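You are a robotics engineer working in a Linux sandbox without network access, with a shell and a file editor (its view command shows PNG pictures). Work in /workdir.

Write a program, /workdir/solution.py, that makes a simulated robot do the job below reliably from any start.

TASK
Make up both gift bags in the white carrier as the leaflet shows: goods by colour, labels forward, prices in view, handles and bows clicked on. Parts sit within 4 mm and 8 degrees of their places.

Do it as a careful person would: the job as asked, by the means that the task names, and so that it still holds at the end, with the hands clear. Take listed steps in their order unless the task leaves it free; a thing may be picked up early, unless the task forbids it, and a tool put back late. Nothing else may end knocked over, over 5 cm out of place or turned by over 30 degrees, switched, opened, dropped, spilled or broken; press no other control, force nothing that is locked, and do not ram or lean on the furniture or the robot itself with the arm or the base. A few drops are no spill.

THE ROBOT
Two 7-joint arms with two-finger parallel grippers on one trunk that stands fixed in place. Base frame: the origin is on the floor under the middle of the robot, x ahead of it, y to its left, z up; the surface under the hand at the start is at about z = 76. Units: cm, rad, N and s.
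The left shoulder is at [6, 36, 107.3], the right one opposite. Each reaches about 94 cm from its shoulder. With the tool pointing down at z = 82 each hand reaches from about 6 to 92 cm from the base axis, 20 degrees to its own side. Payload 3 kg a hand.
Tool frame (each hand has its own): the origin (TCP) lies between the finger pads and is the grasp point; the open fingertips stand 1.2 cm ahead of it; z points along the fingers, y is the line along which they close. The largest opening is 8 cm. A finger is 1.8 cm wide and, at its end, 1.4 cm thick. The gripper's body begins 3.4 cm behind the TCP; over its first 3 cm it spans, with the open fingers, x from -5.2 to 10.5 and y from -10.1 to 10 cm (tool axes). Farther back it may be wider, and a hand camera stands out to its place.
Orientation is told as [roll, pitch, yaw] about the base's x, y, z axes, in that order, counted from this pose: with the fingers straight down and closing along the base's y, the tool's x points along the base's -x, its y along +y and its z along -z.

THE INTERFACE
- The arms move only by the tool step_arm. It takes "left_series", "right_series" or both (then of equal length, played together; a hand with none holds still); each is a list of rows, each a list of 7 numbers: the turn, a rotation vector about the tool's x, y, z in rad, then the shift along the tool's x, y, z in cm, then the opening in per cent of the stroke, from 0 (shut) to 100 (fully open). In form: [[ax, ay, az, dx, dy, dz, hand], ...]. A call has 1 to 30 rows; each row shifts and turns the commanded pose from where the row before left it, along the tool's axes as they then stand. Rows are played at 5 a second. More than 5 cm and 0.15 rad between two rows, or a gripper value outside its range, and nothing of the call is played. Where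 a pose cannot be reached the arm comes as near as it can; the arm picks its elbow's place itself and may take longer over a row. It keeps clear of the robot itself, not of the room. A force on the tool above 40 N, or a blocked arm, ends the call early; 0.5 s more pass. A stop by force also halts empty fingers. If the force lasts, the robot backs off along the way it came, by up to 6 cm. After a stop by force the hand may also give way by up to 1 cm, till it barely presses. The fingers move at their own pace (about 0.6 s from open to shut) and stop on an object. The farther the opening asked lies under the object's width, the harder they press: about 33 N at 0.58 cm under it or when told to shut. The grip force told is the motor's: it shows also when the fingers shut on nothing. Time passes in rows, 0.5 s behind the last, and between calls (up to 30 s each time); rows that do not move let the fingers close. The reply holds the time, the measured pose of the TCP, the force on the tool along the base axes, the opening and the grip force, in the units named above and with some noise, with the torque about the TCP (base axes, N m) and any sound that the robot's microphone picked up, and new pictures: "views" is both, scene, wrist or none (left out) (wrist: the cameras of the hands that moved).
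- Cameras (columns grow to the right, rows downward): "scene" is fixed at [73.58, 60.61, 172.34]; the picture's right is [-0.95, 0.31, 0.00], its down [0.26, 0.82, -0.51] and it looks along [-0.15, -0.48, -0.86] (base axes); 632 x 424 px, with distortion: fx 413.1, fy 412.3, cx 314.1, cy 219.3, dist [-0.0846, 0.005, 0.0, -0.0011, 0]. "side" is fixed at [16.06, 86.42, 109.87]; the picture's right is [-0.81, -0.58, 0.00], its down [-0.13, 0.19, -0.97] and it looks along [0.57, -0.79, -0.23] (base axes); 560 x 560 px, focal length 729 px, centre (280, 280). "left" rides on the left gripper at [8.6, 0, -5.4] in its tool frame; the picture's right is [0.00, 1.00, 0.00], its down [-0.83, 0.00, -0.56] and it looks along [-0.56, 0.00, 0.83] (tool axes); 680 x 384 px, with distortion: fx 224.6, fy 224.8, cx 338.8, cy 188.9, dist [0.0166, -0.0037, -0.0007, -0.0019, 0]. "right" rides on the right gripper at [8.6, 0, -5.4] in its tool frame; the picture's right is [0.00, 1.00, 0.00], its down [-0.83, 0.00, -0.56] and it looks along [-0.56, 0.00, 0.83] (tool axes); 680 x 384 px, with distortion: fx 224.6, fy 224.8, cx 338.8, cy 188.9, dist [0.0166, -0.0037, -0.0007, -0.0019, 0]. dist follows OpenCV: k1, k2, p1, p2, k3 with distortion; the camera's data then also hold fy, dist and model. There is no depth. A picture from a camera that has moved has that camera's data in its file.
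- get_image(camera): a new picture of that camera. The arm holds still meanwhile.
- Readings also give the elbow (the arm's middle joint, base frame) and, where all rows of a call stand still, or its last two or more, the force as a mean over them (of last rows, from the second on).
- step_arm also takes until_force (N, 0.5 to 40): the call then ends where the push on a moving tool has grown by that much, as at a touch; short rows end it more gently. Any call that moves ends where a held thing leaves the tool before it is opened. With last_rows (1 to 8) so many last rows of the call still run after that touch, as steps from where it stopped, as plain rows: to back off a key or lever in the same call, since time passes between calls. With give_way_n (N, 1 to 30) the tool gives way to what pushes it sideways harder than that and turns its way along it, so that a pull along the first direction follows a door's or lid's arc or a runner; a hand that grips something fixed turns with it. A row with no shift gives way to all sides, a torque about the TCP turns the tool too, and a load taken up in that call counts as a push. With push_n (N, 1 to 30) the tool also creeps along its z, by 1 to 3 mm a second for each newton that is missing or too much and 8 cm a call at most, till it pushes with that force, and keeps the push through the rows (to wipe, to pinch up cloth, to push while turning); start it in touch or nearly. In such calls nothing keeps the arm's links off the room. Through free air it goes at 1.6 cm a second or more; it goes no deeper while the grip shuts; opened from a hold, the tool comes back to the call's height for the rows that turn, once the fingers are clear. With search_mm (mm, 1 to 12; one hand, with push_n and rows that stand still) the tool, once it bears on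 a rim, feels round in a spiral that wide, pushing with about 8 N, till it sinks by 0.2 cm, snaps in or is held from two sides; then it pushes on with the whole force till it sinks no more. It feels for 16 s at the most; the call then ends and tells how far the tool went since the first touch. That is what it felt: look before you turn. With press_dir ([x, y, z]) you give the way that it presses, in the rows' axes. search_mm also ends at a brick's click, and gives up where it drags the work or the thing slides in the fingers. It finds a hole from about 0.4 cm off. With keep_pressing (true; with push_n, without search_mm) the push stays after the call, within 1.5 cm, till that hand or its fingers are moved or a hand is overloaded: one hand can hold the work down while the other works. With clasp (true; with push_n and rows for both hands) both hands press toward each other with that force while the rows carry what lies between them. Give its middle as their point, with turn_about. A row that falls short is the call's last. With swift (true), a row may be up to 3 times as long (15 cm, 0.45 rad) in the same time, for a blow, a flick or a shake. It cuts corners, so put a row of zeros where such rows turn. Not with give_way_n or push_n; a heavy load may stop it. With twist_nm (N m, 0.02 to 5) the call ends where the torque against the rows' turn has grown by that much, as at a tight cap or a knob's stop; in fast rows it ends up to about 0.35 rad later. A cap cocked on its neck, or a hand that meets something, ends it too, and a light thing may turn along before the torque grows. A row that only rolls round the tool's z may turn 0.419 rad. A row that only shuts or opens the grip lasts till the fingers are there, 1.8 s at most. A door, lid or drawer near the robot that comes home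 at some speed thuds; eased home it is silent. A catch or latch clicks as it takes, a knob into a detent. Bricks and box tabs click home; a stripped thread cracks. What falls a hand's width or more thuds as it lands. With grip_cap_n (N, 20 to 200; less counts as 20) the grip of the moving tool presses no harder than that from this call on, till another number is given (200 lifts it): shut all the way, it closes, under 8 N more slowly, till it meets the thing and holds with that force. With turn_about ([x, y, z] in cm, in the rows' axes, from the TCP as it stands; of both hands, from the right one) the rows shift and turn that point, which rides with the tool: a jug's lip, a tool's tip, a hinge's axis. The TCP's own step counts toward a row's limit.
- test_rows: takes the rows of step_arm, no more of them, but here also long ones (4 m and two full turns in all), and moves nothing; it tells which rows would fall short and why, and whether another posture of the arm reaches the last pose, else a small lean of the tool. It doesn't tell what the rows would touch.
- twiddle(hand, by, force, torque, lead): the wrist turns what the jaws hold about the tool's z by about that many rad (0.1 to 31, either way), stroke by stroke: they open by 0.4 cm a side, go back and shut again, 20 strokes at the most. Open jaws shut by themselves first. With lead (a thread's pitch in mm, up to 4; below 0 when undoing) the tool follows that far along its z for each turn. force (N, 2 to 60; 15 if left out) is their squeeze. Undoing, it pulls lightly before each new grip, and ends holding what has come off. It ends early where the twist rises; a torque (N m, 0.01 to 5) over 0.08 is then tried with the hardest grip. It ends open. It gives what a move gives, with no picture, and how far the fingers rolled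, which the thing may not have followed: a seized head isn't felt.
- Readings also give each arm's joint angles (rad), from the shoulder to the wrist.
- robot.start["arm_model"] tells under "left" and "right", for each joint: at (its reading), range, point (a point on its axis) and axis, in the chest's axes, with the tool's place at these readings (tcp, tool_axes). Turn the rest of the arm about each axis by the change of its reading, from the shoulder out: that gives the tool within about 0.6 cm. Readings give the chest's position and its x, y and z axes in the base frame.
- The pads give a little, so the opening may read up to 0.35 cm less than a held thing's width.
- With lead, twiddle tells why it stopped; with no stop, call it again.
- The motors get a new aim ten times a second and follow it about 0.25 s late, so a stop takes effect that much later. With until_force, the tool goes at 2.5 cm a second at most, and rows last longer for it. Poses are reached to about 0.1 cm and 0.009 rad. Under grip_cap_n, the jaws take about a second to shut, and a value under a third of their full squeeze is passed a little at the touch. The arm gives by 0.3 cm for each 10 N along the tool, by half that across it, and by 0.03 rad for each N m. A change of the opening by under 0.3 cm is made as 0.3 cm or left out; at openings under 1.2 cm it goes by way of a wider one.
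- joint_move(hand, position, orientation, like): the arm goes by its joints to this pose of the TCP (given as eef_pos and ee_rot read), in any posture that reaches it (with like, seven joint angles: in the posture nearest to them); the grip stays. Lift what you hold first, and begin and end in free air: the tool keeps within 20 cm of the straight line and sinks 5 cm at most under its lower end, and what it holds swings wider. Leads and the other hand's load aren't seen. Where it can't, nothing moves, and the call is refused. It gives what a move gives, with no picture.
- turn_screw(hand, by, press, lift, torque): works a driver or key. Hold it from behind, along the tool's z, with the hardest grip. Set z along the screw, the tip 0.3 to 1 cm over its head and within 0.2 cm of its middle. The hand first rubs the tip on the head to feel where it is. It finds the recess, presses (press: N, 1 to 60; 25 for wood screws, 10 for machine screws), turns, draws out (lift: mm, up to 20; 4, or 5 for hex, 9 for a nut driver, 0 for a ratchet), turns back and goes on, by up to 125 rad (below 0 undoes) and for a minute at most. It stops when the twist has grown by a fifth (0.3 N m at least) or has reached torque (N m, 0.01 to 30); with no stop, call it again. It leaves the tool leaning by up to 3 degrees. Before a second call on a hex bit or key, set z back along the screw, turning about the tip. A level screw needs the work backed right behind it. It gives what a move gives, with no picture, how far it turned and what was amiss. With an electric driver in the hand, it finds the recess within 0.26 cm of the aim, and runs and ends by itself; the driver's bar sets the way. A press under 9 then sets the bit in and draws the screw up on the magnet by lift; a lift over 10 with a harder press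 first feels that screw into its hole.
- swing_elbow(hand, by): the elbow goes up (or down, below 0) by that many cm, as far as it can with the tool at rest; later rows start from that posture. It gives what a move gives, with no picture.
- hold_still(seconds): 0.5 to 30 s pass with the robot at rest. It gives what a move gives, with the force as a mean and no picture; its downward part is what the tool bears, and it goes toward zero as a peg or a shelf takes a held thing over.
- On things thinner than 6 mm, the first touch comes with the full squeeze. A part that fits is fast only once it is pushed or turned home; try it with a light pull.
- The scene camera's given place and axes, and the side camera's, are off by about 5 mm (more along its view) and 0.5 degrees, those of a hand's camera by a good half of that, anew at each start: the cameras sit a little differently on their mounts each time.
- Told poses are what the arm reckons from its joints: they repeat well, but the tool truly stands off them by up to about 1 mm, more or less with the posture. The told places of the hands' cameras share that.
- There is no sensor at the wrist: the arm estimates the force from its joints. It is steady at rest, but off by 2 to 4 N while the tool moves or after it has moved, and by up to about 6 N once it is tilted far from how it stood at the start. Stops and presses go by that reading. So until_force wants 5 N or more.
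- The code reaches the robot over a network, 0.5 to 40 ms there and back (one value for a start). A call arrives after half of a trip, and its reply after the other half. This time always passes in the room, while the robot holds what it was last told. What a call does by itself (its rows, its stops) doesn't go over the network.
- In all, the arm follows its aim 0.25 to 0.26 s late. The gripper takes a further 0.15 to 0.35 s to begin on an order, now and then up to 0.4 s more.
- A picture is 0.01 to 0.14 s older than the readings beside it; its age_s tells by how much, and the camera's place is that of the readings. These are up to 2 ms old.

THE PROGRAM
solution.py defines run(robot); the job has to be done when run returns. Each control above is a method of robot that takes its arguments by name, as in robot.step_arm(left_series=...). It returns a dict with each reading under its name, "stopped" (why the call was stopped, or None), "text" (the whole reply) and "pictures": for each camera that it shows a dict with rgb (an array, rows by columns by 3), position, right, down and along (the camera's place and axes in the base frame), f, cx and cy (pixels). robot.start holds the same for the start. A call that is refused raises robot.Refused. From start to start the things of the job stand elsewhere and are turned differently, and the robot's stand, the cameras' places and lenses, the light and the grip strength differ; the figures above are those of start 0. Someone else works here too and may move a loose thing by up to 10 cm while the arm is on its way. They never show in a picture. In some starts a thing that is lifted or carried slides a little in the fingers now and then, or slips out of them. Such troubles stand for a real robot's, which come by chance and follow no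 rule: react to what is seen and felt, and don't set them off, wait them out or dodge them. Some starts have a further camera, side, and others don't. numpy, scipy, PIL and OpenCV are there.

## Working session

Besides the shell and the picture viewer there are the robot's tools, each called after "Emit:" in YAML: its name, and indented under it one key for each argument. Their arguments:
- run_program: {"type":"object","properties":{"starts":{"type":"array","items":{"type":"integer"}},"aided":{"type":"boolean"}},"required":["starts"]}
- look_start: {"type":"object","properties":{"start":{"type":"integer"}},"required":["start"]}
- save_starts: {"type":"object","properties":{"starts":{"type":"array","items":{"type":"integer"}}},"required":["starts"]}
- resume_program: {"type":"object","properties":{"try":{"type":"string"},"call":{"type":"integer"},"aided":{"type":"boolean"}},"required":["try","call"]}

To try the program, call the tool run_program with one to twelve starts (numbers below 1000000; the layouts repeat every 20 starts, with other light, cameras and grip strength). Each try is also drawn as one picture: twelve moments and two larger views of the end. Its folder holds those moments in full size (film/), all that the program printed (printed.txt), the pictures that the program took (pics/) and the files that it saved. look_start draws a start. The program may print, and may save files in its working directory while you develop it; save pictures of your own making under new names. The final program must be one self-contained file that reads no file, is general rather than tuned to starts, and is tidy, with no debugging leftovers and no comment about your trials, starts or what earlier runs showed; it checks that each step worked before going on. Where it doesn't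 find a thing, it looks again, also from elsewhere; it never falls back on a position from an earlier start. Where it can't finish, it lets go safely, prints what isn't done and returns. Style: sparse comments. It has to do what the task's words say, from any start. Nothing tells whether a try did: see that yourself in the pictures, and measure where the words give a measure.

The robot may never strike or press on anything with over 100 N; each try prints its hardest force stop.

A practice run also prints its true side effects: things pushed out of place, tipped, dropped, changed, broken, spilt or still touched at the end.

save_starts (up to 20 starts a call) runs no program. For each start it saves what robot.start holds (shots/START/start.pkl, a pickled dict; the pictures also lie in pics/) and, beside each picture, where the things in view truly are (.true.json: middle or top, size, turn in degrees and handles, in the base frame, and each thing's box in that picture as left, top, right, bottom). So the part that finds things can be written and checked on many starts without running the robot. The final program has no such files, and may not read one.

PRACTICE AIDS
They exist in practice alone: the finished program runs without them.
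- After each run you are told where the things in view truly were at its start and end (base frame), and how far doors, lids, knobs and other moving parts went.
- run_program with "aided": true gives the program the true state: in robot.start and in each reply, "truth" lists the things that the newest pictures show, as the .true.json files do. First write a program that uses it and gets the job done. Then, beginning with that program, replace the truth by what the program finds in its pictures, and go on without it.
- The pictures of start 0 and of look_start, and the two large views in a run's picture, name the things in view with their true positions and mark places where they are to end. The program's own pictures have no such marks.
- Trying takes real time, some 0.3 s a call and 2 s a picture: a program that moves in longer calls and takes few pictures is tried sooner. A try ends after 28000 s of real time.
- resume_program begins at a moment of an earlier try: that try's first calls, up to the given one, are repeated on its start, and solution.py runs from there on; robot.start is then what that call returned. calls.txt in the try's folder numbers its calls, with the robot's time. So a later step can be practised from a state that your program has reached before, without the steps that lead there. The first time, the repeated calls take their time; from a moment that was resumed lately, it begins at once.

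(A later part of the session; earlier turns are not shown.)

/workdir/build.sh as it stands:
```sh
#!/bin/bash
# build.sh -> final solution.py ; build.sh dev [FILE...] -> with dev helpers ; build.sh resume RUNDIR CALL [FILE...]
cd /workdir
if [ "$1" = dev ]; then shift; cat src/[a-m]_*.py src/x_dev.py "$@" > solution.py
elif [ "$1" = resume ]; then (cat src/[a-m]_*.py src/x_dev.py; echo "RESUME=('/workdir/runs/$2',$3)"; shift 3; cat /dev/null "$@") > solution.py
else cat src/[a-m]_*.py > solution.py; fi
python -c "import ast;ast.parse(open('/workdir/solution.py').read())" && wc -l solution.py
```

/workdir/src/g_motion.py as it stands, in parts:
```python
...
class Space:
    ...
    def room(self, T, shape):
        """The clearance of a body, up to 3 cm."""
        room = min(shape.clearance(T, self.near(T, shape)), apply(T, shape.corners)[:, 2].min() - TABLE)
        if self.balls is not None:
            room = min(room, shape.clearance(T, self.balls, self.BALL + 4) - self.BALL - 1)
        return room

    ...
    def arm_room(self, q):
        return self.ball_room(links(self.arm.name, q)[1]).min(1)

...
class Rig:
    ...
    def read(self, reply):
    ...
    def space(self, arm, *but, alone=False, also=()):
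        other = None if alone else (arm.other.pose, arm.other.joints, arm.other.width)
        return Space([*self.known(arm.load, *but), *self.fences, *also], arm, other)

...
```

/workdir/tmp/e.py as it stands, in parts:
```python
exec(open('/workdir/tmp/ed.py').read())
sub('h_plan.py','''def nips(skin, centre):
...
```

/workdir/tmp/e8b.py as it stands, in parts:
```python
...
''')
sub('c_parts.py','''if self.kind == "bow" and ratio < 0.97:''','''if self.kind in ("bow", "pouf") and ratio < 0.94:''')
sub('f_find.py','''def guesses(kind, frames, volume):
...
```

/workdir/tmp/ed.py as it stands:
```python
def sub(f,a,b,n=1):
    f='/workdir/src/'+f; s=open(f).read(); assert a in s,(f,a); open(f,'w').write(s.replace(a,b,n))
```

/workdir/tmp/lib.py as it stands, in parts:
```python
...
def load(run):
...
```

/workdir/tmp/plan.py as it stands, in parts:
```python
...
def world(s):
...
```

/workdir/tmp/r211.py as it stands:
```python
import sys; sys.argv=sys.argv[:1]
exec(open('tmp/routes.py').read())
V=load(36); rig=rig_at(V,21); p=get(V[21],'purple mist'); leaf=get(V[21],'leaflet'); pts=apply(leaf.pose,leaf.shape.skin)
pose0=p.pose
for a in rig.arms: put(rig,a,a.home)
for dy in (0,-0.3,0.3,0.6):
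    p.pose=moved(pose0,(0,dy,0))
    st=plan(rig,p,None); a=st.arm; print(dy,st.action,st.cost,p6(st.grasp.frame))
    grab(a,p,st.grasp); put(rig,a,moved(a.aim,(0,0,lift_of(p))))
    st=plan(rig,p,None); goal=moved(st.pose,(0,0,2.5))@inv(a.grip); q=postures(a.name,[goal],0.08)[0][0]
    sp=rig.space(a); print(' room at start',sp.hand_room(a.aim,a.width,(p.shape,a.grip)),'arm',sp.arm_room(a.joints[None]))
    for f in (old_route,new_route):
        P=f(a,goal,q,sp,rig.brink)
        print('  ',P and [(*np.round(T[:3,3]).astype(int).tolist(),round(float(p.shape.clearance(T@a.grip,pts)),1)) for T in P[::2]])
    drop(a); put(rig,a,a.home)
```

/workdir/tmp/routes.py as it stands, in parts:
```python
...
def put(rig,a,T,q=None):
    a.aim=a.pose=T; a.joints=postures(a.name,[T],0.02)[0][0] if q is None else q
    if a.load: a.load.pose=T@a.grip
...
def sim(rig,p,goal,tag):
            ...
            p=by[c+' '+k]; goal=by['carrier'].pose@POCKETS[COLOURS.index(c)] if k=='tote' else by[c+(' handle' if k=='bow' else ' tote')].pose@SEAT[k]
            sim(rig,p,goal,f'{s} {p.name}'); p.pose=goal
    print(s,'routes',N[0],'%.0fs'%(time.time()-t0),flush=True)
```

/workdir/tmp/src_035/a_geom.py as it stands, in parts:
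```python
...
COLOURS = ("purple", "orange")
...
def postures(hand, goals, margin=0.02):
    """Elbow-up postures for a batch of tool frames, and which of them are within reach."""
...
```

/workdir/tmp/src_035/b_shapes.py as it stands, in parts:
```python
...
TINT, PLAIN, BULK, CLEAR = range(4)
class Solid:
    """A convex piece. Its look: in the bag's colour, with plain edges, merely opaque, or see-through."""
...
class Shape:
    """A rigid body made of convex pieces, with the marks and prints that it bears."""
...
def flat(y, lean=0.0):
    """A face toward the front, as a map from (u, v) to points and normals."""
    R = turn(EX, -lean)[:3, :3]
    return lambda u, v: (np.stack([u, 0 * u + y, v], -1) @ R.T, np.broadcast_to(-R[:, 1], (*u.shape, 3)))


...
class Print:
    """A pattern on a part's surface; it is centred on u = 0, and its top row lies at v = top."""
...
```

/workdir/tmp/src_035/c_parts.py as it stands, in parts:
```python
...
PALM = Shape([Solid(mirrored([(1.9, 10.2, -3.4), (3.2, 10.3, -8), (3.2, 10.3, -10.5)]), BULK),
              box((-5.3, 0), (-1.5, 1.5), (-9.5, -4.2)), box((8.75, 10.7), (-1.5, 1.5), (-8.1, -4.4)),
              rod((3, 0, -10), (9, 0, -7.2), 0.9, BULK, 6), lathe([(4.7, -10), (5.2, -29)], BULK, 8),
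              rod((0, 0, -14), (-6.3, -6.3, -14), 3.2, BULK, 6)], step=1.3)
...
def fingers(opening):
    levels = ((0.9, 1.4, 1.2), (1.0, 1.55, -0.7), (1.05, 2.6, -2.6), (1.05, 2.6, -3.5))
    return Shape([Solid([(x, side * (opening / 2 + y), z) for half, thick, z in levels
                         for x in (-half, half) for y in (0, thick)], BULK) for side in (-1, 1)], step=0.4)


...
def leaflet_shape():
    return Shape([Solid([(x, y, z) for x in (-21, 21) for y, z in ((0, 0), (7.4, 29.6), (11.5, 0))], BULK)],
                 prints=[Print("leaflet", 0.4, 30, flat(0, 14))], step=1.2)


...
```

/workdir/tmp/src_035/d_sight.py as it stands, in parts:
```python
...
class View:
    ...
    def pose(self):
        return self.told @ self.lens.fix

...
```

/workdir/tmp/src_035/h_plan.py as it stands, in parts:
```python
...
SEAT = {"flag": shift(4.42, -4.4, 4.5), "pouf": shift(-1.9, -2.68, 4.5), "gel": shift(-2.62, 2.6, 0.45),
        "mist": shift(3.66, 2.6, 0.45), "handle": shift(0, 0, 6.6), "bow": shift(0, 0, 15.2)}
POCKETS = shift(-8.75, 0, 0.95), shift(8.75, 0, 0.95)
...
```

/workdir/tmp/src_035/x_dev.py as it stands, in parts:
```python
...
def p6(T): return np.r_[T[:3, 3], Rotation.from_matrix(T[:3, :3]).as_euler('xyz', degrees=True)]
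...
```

View /workdir/tmp/m.png

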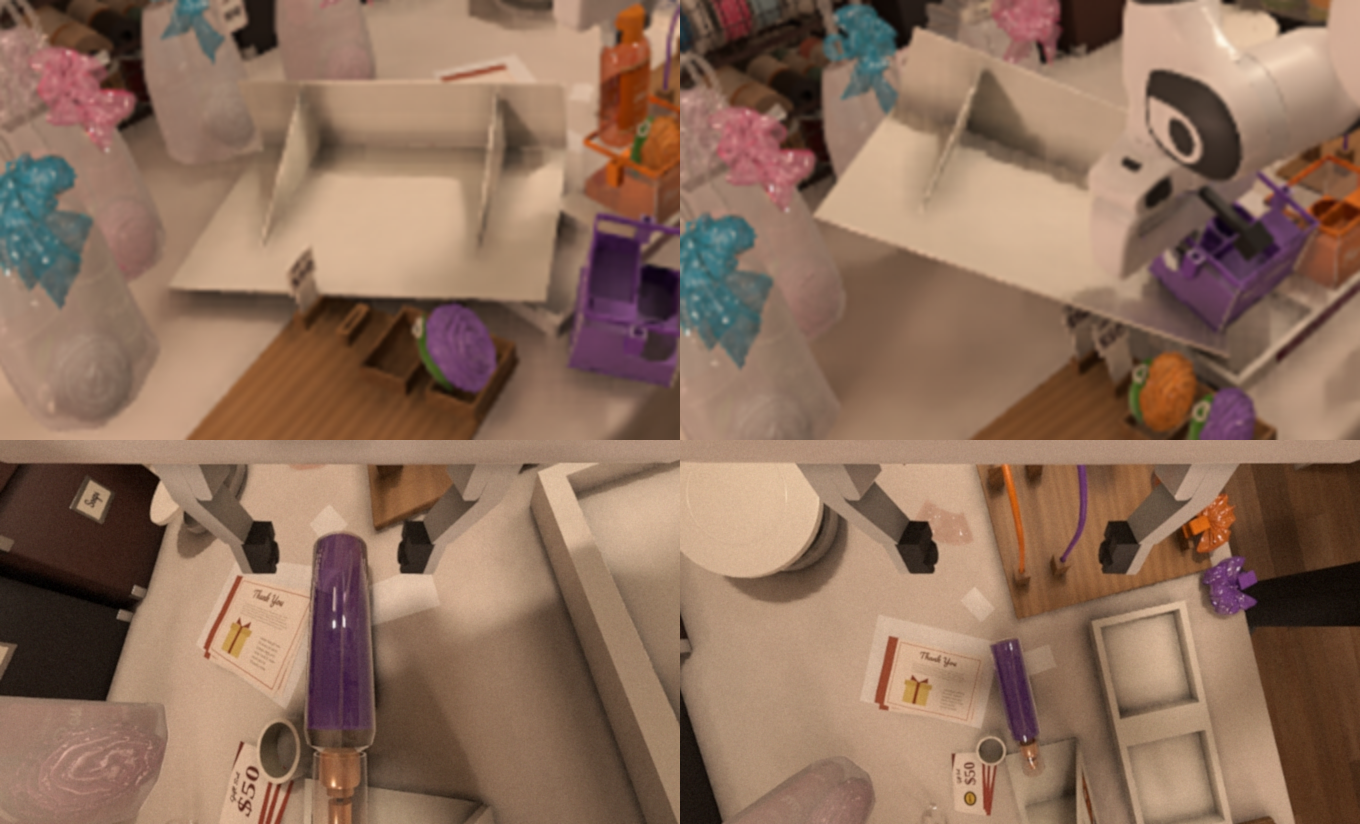

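```bash
cd /workdir && python - <<'EOF'
exec(open('tmp/ed.py').read())
sub('c_parts.py','''    return Shape([Solid([(x, y, z) for x in (-21, 21) for y, z in ((0, 0), (7.4, 29.6), (11.5, 0))], BULK)],
                 prints=[Print("leaflet", 0.4, 30, flat(0, 14))], step=1.2)
''','''    card, prop = (Solid([(x, y, z) for x in (-half, half) for y, z in ((0, 0), (7.4, 29.6), (back, 0))], BULK)
                  for half, back in ((21.4, 0.4), (15.5, 11.5)))
    return Shape([card, prop], prints=[Print("leaflet", 0.4, 30, flat(0, 14))], step=1.2)
''')
EOF
sed -n '/^class Shape/,/^class Thing/p' src/b_shapes.py | head -70; sed -i 's/for dy in (0,-0.3,0.3,0.6)/for dy in (0,-0.3,0.3,0.6,1.5)/' tmp/r211.py; export OMP_NUM_THREADS=1 OPENBLAS_NUM_THREADS=1; timeout 550 python tmp/r211.py;  python tmp/routes.py 11
```

```text
class Shape:
    """A rigid body made of convex pieces, with the marks and prints that it bears."""

    def __init__(self, solids, marks=(), prints=(), step=0.6):
        self.solids, self.prints = solids, prints
        self.planes, self.firsts = self.stack(solids)
        self.opaque = self.stack([s for s in solids if s.look != CLEAR])
        self.corners = np.vstack([s.corners for s in solids])
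        self.low, self.high = self.corners.min(0), self.corners.max(0)
        self.middle, self.radius = (self.low + self.high) / 2, np.linalg.norm(self.high - self.low) / 2
        skin = np.vstack([s.skin(step) for s in solids])
        self.skin = skin[self.gap(skin) > -0.05]
        edges = np.vstack([np.zeros((0, 13))] + [e for s in solids if s.look < BULK for e in s.edges()])
        point, one, other = edges[:, :3], edges[:, 6:9], edges[:, 9:12]
        bare = np.minimum(self.gap(point + 0.04 * (one - 0.5 * other), self.opaque),
                          self.gap(point + 0.04 * (other - 0.5 * one), self.opaque)) > 0
        self.edges = np.vstack([edges[bare], *marks])

    @staticmethod
    def stack(solids):
        return np.vstack([s.planes for s in solids]), np.cumsum([0] + [len(s.planes) for s in solids[:-1]])

    def gap(self, points, pieces=None):
        """How far points lie outside (never overstated); below zero inside."""
        planes, firsts = pieces or (self.planes, self.firsts)
        return np.maximum.reduceat(points @ planes[:, :3].T + planes[:, 3], firsts, 1).min(1)

    def clearance(self, T, points, limit=3.0):
        """The least gap, up to the limit, between points and this body at frame T."""
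        local = (points - T[:3, 3]) @ T[:3, :3]
        local = local[((local > self.low - limit) & (local < self.high + limit)).all(1)]
        return min(limit, self.gap(local).min()) if len(local) else limit

    def hides(self, T, eye, points, grow):
        """Which points this body at frame T screens from the eye."""
        eye, points = (eye - T[:3, 3]) @ T[:3, :3], (points - T[:3, 3]) @ T[:3, :3]
        rays = points - eye
        nearest = np.clip(rays @ (self.middle - eye) / (rays ** 2).sum(1), 0, 1)[:, None] * rays + eye
        hidden = np.linalg.norm(nearest - self.middle, axis=1) < self.radius + grow
        if hidden.any():
            planes, firsts = self.opaque
            a = planes[:, :3] @ eye + planes[:, 3] - grow
            b = points[hidden] @ planes[:, :3].T + planes[:, 3] - grow
            t = a / np.where(np.abs(a - b) < 1e-9, 1e-9, a - b)
            enter = np.where(a > 0, np.where(b < 0, t, 9), 0)
            leave = np.where((a <= 0) & (b > 0), t, 1)
            hidden[hidden] = (np.maximum.reduceat(enter, firsts, 1) < np.minimum.reduceat(leave, firsts, 1)).any(1)
        return hidden


def flat(y, lean=0.0):
    """A face toward the front, as a map from (u, v) to points and normals."""
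    R = turn(EX, -lean)[:3, :3]
    return lambda u, v: (np.stack([u, 0 * u + y, v], -1) @ R.T, np.broadcast_to(-R[:, 1], (*u.shape, 3)))


def wrapped(a, b):
    """The wall of an upright oval bottle, with u running round it from the front (from the back if a, b < 0)."""
    angles = np.linspace(-np.pi, np.pi, 361)
    arc = np.cumsum(np.hypot(a * np.cos(angles), b * np.sin(angles))) * np.pi / 180

    def surface(u, v):
        t = np.interp(u, arc - arc[180], angles)
        return np.stack([a * np.sin(t), -b * np.cos(t), v], -1), unit(np.stack([b * np.sin(t), -a * np.cos(t), 0 * t], -1))
    return surface


def stripes(image, size):
    """What changes from top to bottom in a picture; glints on a bottle run the other way and drop out."""
    return image - cv2.blur(image, (1, size))
0 rest 19.384347686256845 [   0.77    1.34    7.09    0.     75.   -120.  ]
 room at start 2.0835016349292435 arm [0.75]
   [(90, -6, 83, 3.0), (90, -6, 87, 3.0), (90, -6, 91, 2.4), (90, -7, 93, 2.2), (89, -10, 96, 2.3), (88, -13, 99, 3.0), (87, -17, 102, 3.0), (85, -20, 105, 3.0), (82, -23, 107, 3.0), (80, -26, 109, 3.0), (76, -29, 111, 3.0), (73, -32, 112, 3.0), (69, -35, 114, 3.0), (65, -37, 114, 3.0), (61, -39, 115, 3.0), (57, -40, 115, 3.0), (52, -42, 115, 3.0), (48, -43, 114, 3.0), (43, -44, 113, 3.0), (40, -44, 112, 3.0), (42, -43, 112, 3.0), (46, -42, 112, 3.0), (49, -40, 111, 3.0), (52, -38, 111, 3.0), (54, -35, 110, 3.0), (57, -33, 110, 3.0), (59, -30, 109, 3.0), (62, -27, 108, 3.0), (64, -24, 107, 3.0), (65, -20, 106, 3.0), (67, -17, 105, 3.0), (68, -14, 104, 3.0), (67, -12, 101, 3.0), (66, -9, 98, 3.0), (65, -7, 94, 3.0), (63, -5, 91, 3.0), (61, -2, 88, 3.0), (59, 0, 84, 3.0), (57, 1, 82, 3.0)]
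   [(90, -6, 83, 3.0), (90, -6, 87, 3.0), (90, -6, 91, 2.4), (90, -7, 93, 2.2), (89, -10, 96, 2.3), (88, -13, 99, 3.0), (87, -17, 102, 3.0), (85, -20, 105, 3.0), (82, -23, 107, 3.0), (80, -26, 109, 3.0), (76, -29, 111, 3.0), (73, -32, 112, 3.0), (69, -35, 114, 3.0), (65, -37, 114, 3.0), (61, -39, 115, 3.0), (57, -40, 115, 3.0), (52, -42, 115, 3.0), (48, -43, 114, 3.0), (43, -44, 113, 3.0), (40, -44, 112, 3.0), (42, -43, 112, 3.0), (46, -42, 112, 3.0), (49, -40, 111, 3.0), (52, -38, 111, 3.0), (54, -35, 110, 3.0), (57, -33, 110, 3.0), (59, -30, 109, 3.0), (62, -27, 108, 3.0), (64, -24, 107, 3.0), (65, -20, 106, 3.0), (67, -17, 105, 3.0), (68, -14, 104, 3.0), (67, -12, 101, 3.0), (66, -9, 98, 3.0), (65, -7, 94, 3.0), (63, -5, 91, 3.0), (61, -2, 88, 3.0), (59, 0, 84, 3.0), (57, 1, 82, 3.0)]
-0.3 rest 22.172467535452263 [  0.77   1.34   7.09  -0.   -75.    60.  ]
 room at start 0.6800017321389529 arm [0.82]
   [(90, -7, 83, 3.0), (90, -10, 86, 3.0), (90, -12, 90, 3.0), (90, -14, 92, 3.0), (87, -14, 95, 3.0), (84, -13, 98, 3.0), (80, -13, 100, 3.0), (76, -13, 102, 3.0), (71, -14, 103, 3.0), (68, -14, 104, 3.0), (67, -12, 102, 3.0), (66, -9, 98, 3.0), (65, -7, 95, 3.0), (63, -4, 91, 3.0), (61, -2, 88, 3.0), (59, 0, 85, 3.0), (57, 1, 82, 3.0)]
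   [(90, -7, 83, 3.0), (90, -10, 86, 3.0), (90, -12, 90, 3.0), (90, -14, 92, 3.0), (87, -14, 95, 3.0), (84, -13, 98, 3.0), (80, -13, 100, 3.0), (76, -13, 102, 3.0), (71, -14, 103, 3.0), (68, -14, 104, 3.0), (67, -12, 102, 3.0), (66, -9, 98, 3.0), (65, -7, 95, 3.0), (63, -4, 91, 3.0), (61, -2, 88, 3.0), (59, 0, 85, 3.0), (57, 1, 82, 3.0)]
0.3 rest 19.958149864741806 [   0.77    1.34    7.09    0.     75.   -120.  ]
 room at start 2.0732890156115147 arm [0.86]
   [(90, -6, 83, 2.9), (90, -6, 87, 2.8), (90, -6, 89, 3.0), (89, -10, 92, 3.0), (89, -13, 96, 3.0), (88, -16, 99, 3.0), (86, -19, 102, 3.0), (84, -22, 104, 3.0), (81, -26, 107, 3.0), (78, -28, 109, 3.0), (75, -31, 111, 3.0), (71, -34, 112, 3.0), (67, -36, 113, 3.0), (63, -38, 114, 3.0), (59, -40, 115, 3.0), (55, -41, 115, 3.0), (50, -42, 114, 3.0), (46, -43, 114, 3.0), (41, -44, 112, 3.0), (41, -44, 112, 3.0), (44, -42, 112, 3.0), (47, -41, 112, 3.0), (50, -39, 111, 3.0), (53, -37, 111, 3.0), (56, -34, 110, 3.0), (58, -31, 110, 3.0), (61, -28, 109, 3.0), (63, -25, 108, 3.0), (65, -22, 107, 3.0), (66, -18, 106, 3.0), (67, -15, 104, 3.0), (67, -13, 103, 3.0), (67, -10, 100, 3.0), (66, -8, 96, 3.0), (64, -6, 93, 3.0), (62, -3, 89, 3.0), (60, -1, 86, 3.0), (58, 1, 83, 3.0)]
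   [(90, -6, 83, 2.9), (90, -6, 87, 2.8), (90, -6, 89, 3.0), (89, -10, 92, 3.0), (89, -13, 96, 3.0), (88, -16, 99, 3.0), (86, -19, 102, 3.0), (84, -22, 104, 3.0), (81, -26, 107, 3.0), (78, -28, 109, 3.0), (75, -31, 111, 3.0), (71, -34, 112, 3.0), (67, -36, 113, 3.0), (63, -38, 114, 3.0), (59, -40, 115, 3.0), (55, -41, 115, 3.0), (50, -42, 114, 3.0), (46, -43, 114, 3.0), (41, -44, 112, 3.0), (41, -44, 112, 3.0), (44, -42, 112, 3.0), (47, -41, 112, 3.0), (50, -39, 111, 3.0), (53, -37, 111, 3.0), (56, -34, 110, 3.0), (58, -31, 110, 3.0), (61, -28, 109, 3.0), (63, -25, 108, 3.0), (65, -22, 107, 3.0), (66, -18, 106, 3.0), (67, -15, 104, 3.0), (67, -13, 103, 3.0), (67, -10, 100, 3.0), (66, -8, 96, 3.0), (64, -6, 93, 3.0), (62, -3, 89, 3.0), (60, -1, 86, 3.0), (58, 1, 83, 3.0)]
0.6 rest 21.15963209354387 [  0.77   1.34   5.09  -0.   -75.    60.  ]
 room at start 1.5271138630135357 arm [0.53]
   [(90, -8, 83, 3.0), (90, -11, 86, 3.0), (90, -13, 90, 3.0), (90, -15, 92, 3.0), (87, -15, 95, 3.0), (84, -14, 98, 3.0), (80, -14, 100, 3.0), (75, -14, 102, 3.0), (71, -15, 103, 3.0), (68, -15, 104, 3.0), (67, -13, 101, 3.0), (66, -10, 98, 3.0), (65, -8, 94, 3.0), (63, -5, 90, 3.0), (60, -3, 86, 3.0), (58, -1, 83, 3.0)]
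   [(90, -8, 83, 3.0), (90, -11, 86, 3.0), (90, -13, 90, 3.0), (90, -15, 92, 3.0), (87, -15, 95, 3.0), (84, -14, 98, 3.0), (80, -14, 100, 3.0), (75, -14, 102, 3.0), (71, -15, 103, 3.0), (68, -15, 104, 3.0), (67, -13, 101, 3.0), (66, -10, 98, 3.0), (65, -8, 94, 3.0), (63, -5, 90, 3.0), (60, -3, 86, 3.0), (58, -1, 83, 3.0)]
1.5 rest 19.79296534689145 [   0.77    1.34    5.09    0.     75.   -120.  ]
 room at start 1.7448083260933416 arm [0.64]
   [(90, -6, 83, 1.7), (90, -6, 87, 1.7), (90, -7, 89, 2.5), (89, -10, 92, 3.0), (88, -14, 96, 3.0), (87, -17, 99, 3.0), (85, -20, 102, 3.0), (83, -23, 105, 3.0), (80, -26, 107, 3.0), (77, -29, 109, 3.0), (74, -32, 111, 3.0), (70, -35, 112, 3.0), (66, -37, 113, 3.0), (62, -39, 114, 3.0), (57, -40, 114, 3.0), (53, -42, 114, 3.0), (48, -43, 114, 3.0), (43, -44, 113, 3.0), (40, -44, 112, 3.0), (42, -43, 112, 3.0), (45, -42, 112, 3.0), (49, -40, 111, 3.0), (51, -38, 111, 3.0), (54, -36, 110, 3.0), (57, -33, 110, 3.0), (59, -30, 109, 3.0), (62, -27, 108, 3.0), (64, -24, 107, 3.0), (65, -21, 106, 3.0), (67, -17, 105, 3.0), (68, -14, 104, 3.0), (67, -13, 101, 3.0), (66, -10, 97, 3.0), (65, -8, 93, 3.0), (63, -5, 90, 3.0), (61, -3, 86, 3.0), (58, -1, 83, 3.0)]
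   [(90, -6, 83, 1.7), (90, -6, 87, 1.7), (90, -7, 89, 2.5), (89, -10, 92, 3.0), (88, -14, 96, 3.0), (87, -17, 99, 3.0), (85, -20, 102, 3.0), (83, -23, 105, 3.0), (80, -26, 107, 3.0), (77, -29, 109, 3.0), (74, -32, 111, 3.0), (70, -35, 112, 3.0), (66, -37, 113, 3.0), (62, -39, 114, 3.0), (57, -40, 114, 3.0), (53, -42, 114, 3.0), (48, -43, 114, 3.0), (43, -44, 113, 3.0), (40, -44, 112, 3.0), (42, -43, 112, 3.0), (45, -42, 112, 3.0), (49, -40, 111, 3.0), (51, -38, 111, 3.0), (54, -36, 110, 3.0), (57, -33, 110, 3.0), (59, -30, 109, 3.0), (62, -27, 108, 3.0), (64, -24, 107, 3.0), (65, -21, 106, 3.0), (67, -17, 105, 3.0), (68, -14, 104, 3.0), (67, -13, 101, 3.0), (66, -10, 97, 3.0), (65, -8, 93, 3.0), (63, -5, 90, 3.0), (61, -3, 86, 3.0), (58, -1, 83, 3.0)]
11 routes 42 31s
```

```bash
cd /workdir && export OMP_NUM_THREADS=1 OPENBLAS_NUM_THREADS=1; (timeout 570 python tmp/routes.py 0 1 2 3 4 5 6 7 8 9 > tmp/ra.txt 2>&1 &); timeout 570 python tmp/routes.py 10 12 13 14 15 16 17 18 19 > tmp/rb.txt 2>&1; sleep 20; cat tmp/ra.txt tmp/rb.txt
```

```text
0 routes 37 22s
1 routes 41 26s
2 routes 50 18s
3 routes 55 19s
4 routes 45 19s
5 orange bow rest None None
5 routes 39 35s
6 routes 43 24s
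10 routes 47 22s
12 routes 46 14s
13 routes 39 17s
14 routes 56 18s
15 routes 38 19s
16 routes 56 19s
17 routes 33 15s
18 routes 43 15s
19 routes 41 26s
```

```bash
cd /workdir && sleep 45; cat tmp/ra.txt | tail -4; export OMP_NUM_THREADS=1 OPENBLAS_NUM_THREADS=1; python tmp/plan.py bow 5; cat > tmp/r5.py <<'EOF'
import sys; sys.argv=sys.argv[:1]
exec(open('tmp/routes.py').read())
_go=go
def go(rig,a,goal,tag):
    if 'orange bow rest' in tag:
        sp=rig.space(a); load=(a.load.shape,a.grip); q=postures(a.name,[goal],0.08)[0][0]
        print(tag,p6(a.aim),p6(goal),[ (round(sp.room(T,PALM),2),round(sp.room(T,fingers(round(a.width,1))),2),round(sp.room(T@a.grip,a.load.shape),2)) for T in (a.aim,goal)],sp.arm_room(np.array([a.joints,q])),a.joints,q)
    _go(rig,a,goal,tag)
s=5
rig,by=world(s); N=[0]
for a in rig.arms: put(rig,a,a.home)
for k in ('tote','flag','pouf','gel','mist','handle','bow'):
    for c in (('orange','purple') if k in('tote','flag','pouf') else COLOURS):
        p=by[c+' '+k]; goal=by['carrier'].pose@POCKETS[COLOURS.index(c)] if k=='tote' else by[c+(' handle' if k=='bow' else ' tote')].pose@SEAT[k]
        if p.name=='orange bow': sim(rig,p,goal,f'{s} {p.name}')
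        p.pose=goal
EOF
python tmp/r5.py
```

```text
6 routes 43 24s
7 routes 52 24s
8 routes 46 15s
9 routes 35 20s
5 12s e50 p.bo R(7.4 w1.8)>L60 o.bo R(15.6 w6.5~)_56,0ly_L(5.4 w1.8)>R0
5 orange bow rest [  65.63  -25.45   82.24 -164.98  -48.94   31.92] [ 54.71   1.83  81.03 168.22 -35.44 -36.39] [(np.float64(0.96), np.float64(0.1), np.float64(-0.7)), (np.float64(1.67), np.float64(2.78), 3.0)] [ 4.46 15.61] [-0.96  1.07  0.88  2.23 -0.75 -0.18 -3.57] [ 1.    0.7  -0.23  1.81 -0.63  0.91 -1.16]
5 orange bow rest None None
```

```bash
cd /workdir && ./build.sh && mkdir -p tmp/src_037 && cp src/*.py tmp/src_037/ && cp solution.py tmp/solution_037.py
```

```text
2385 solution.py
```

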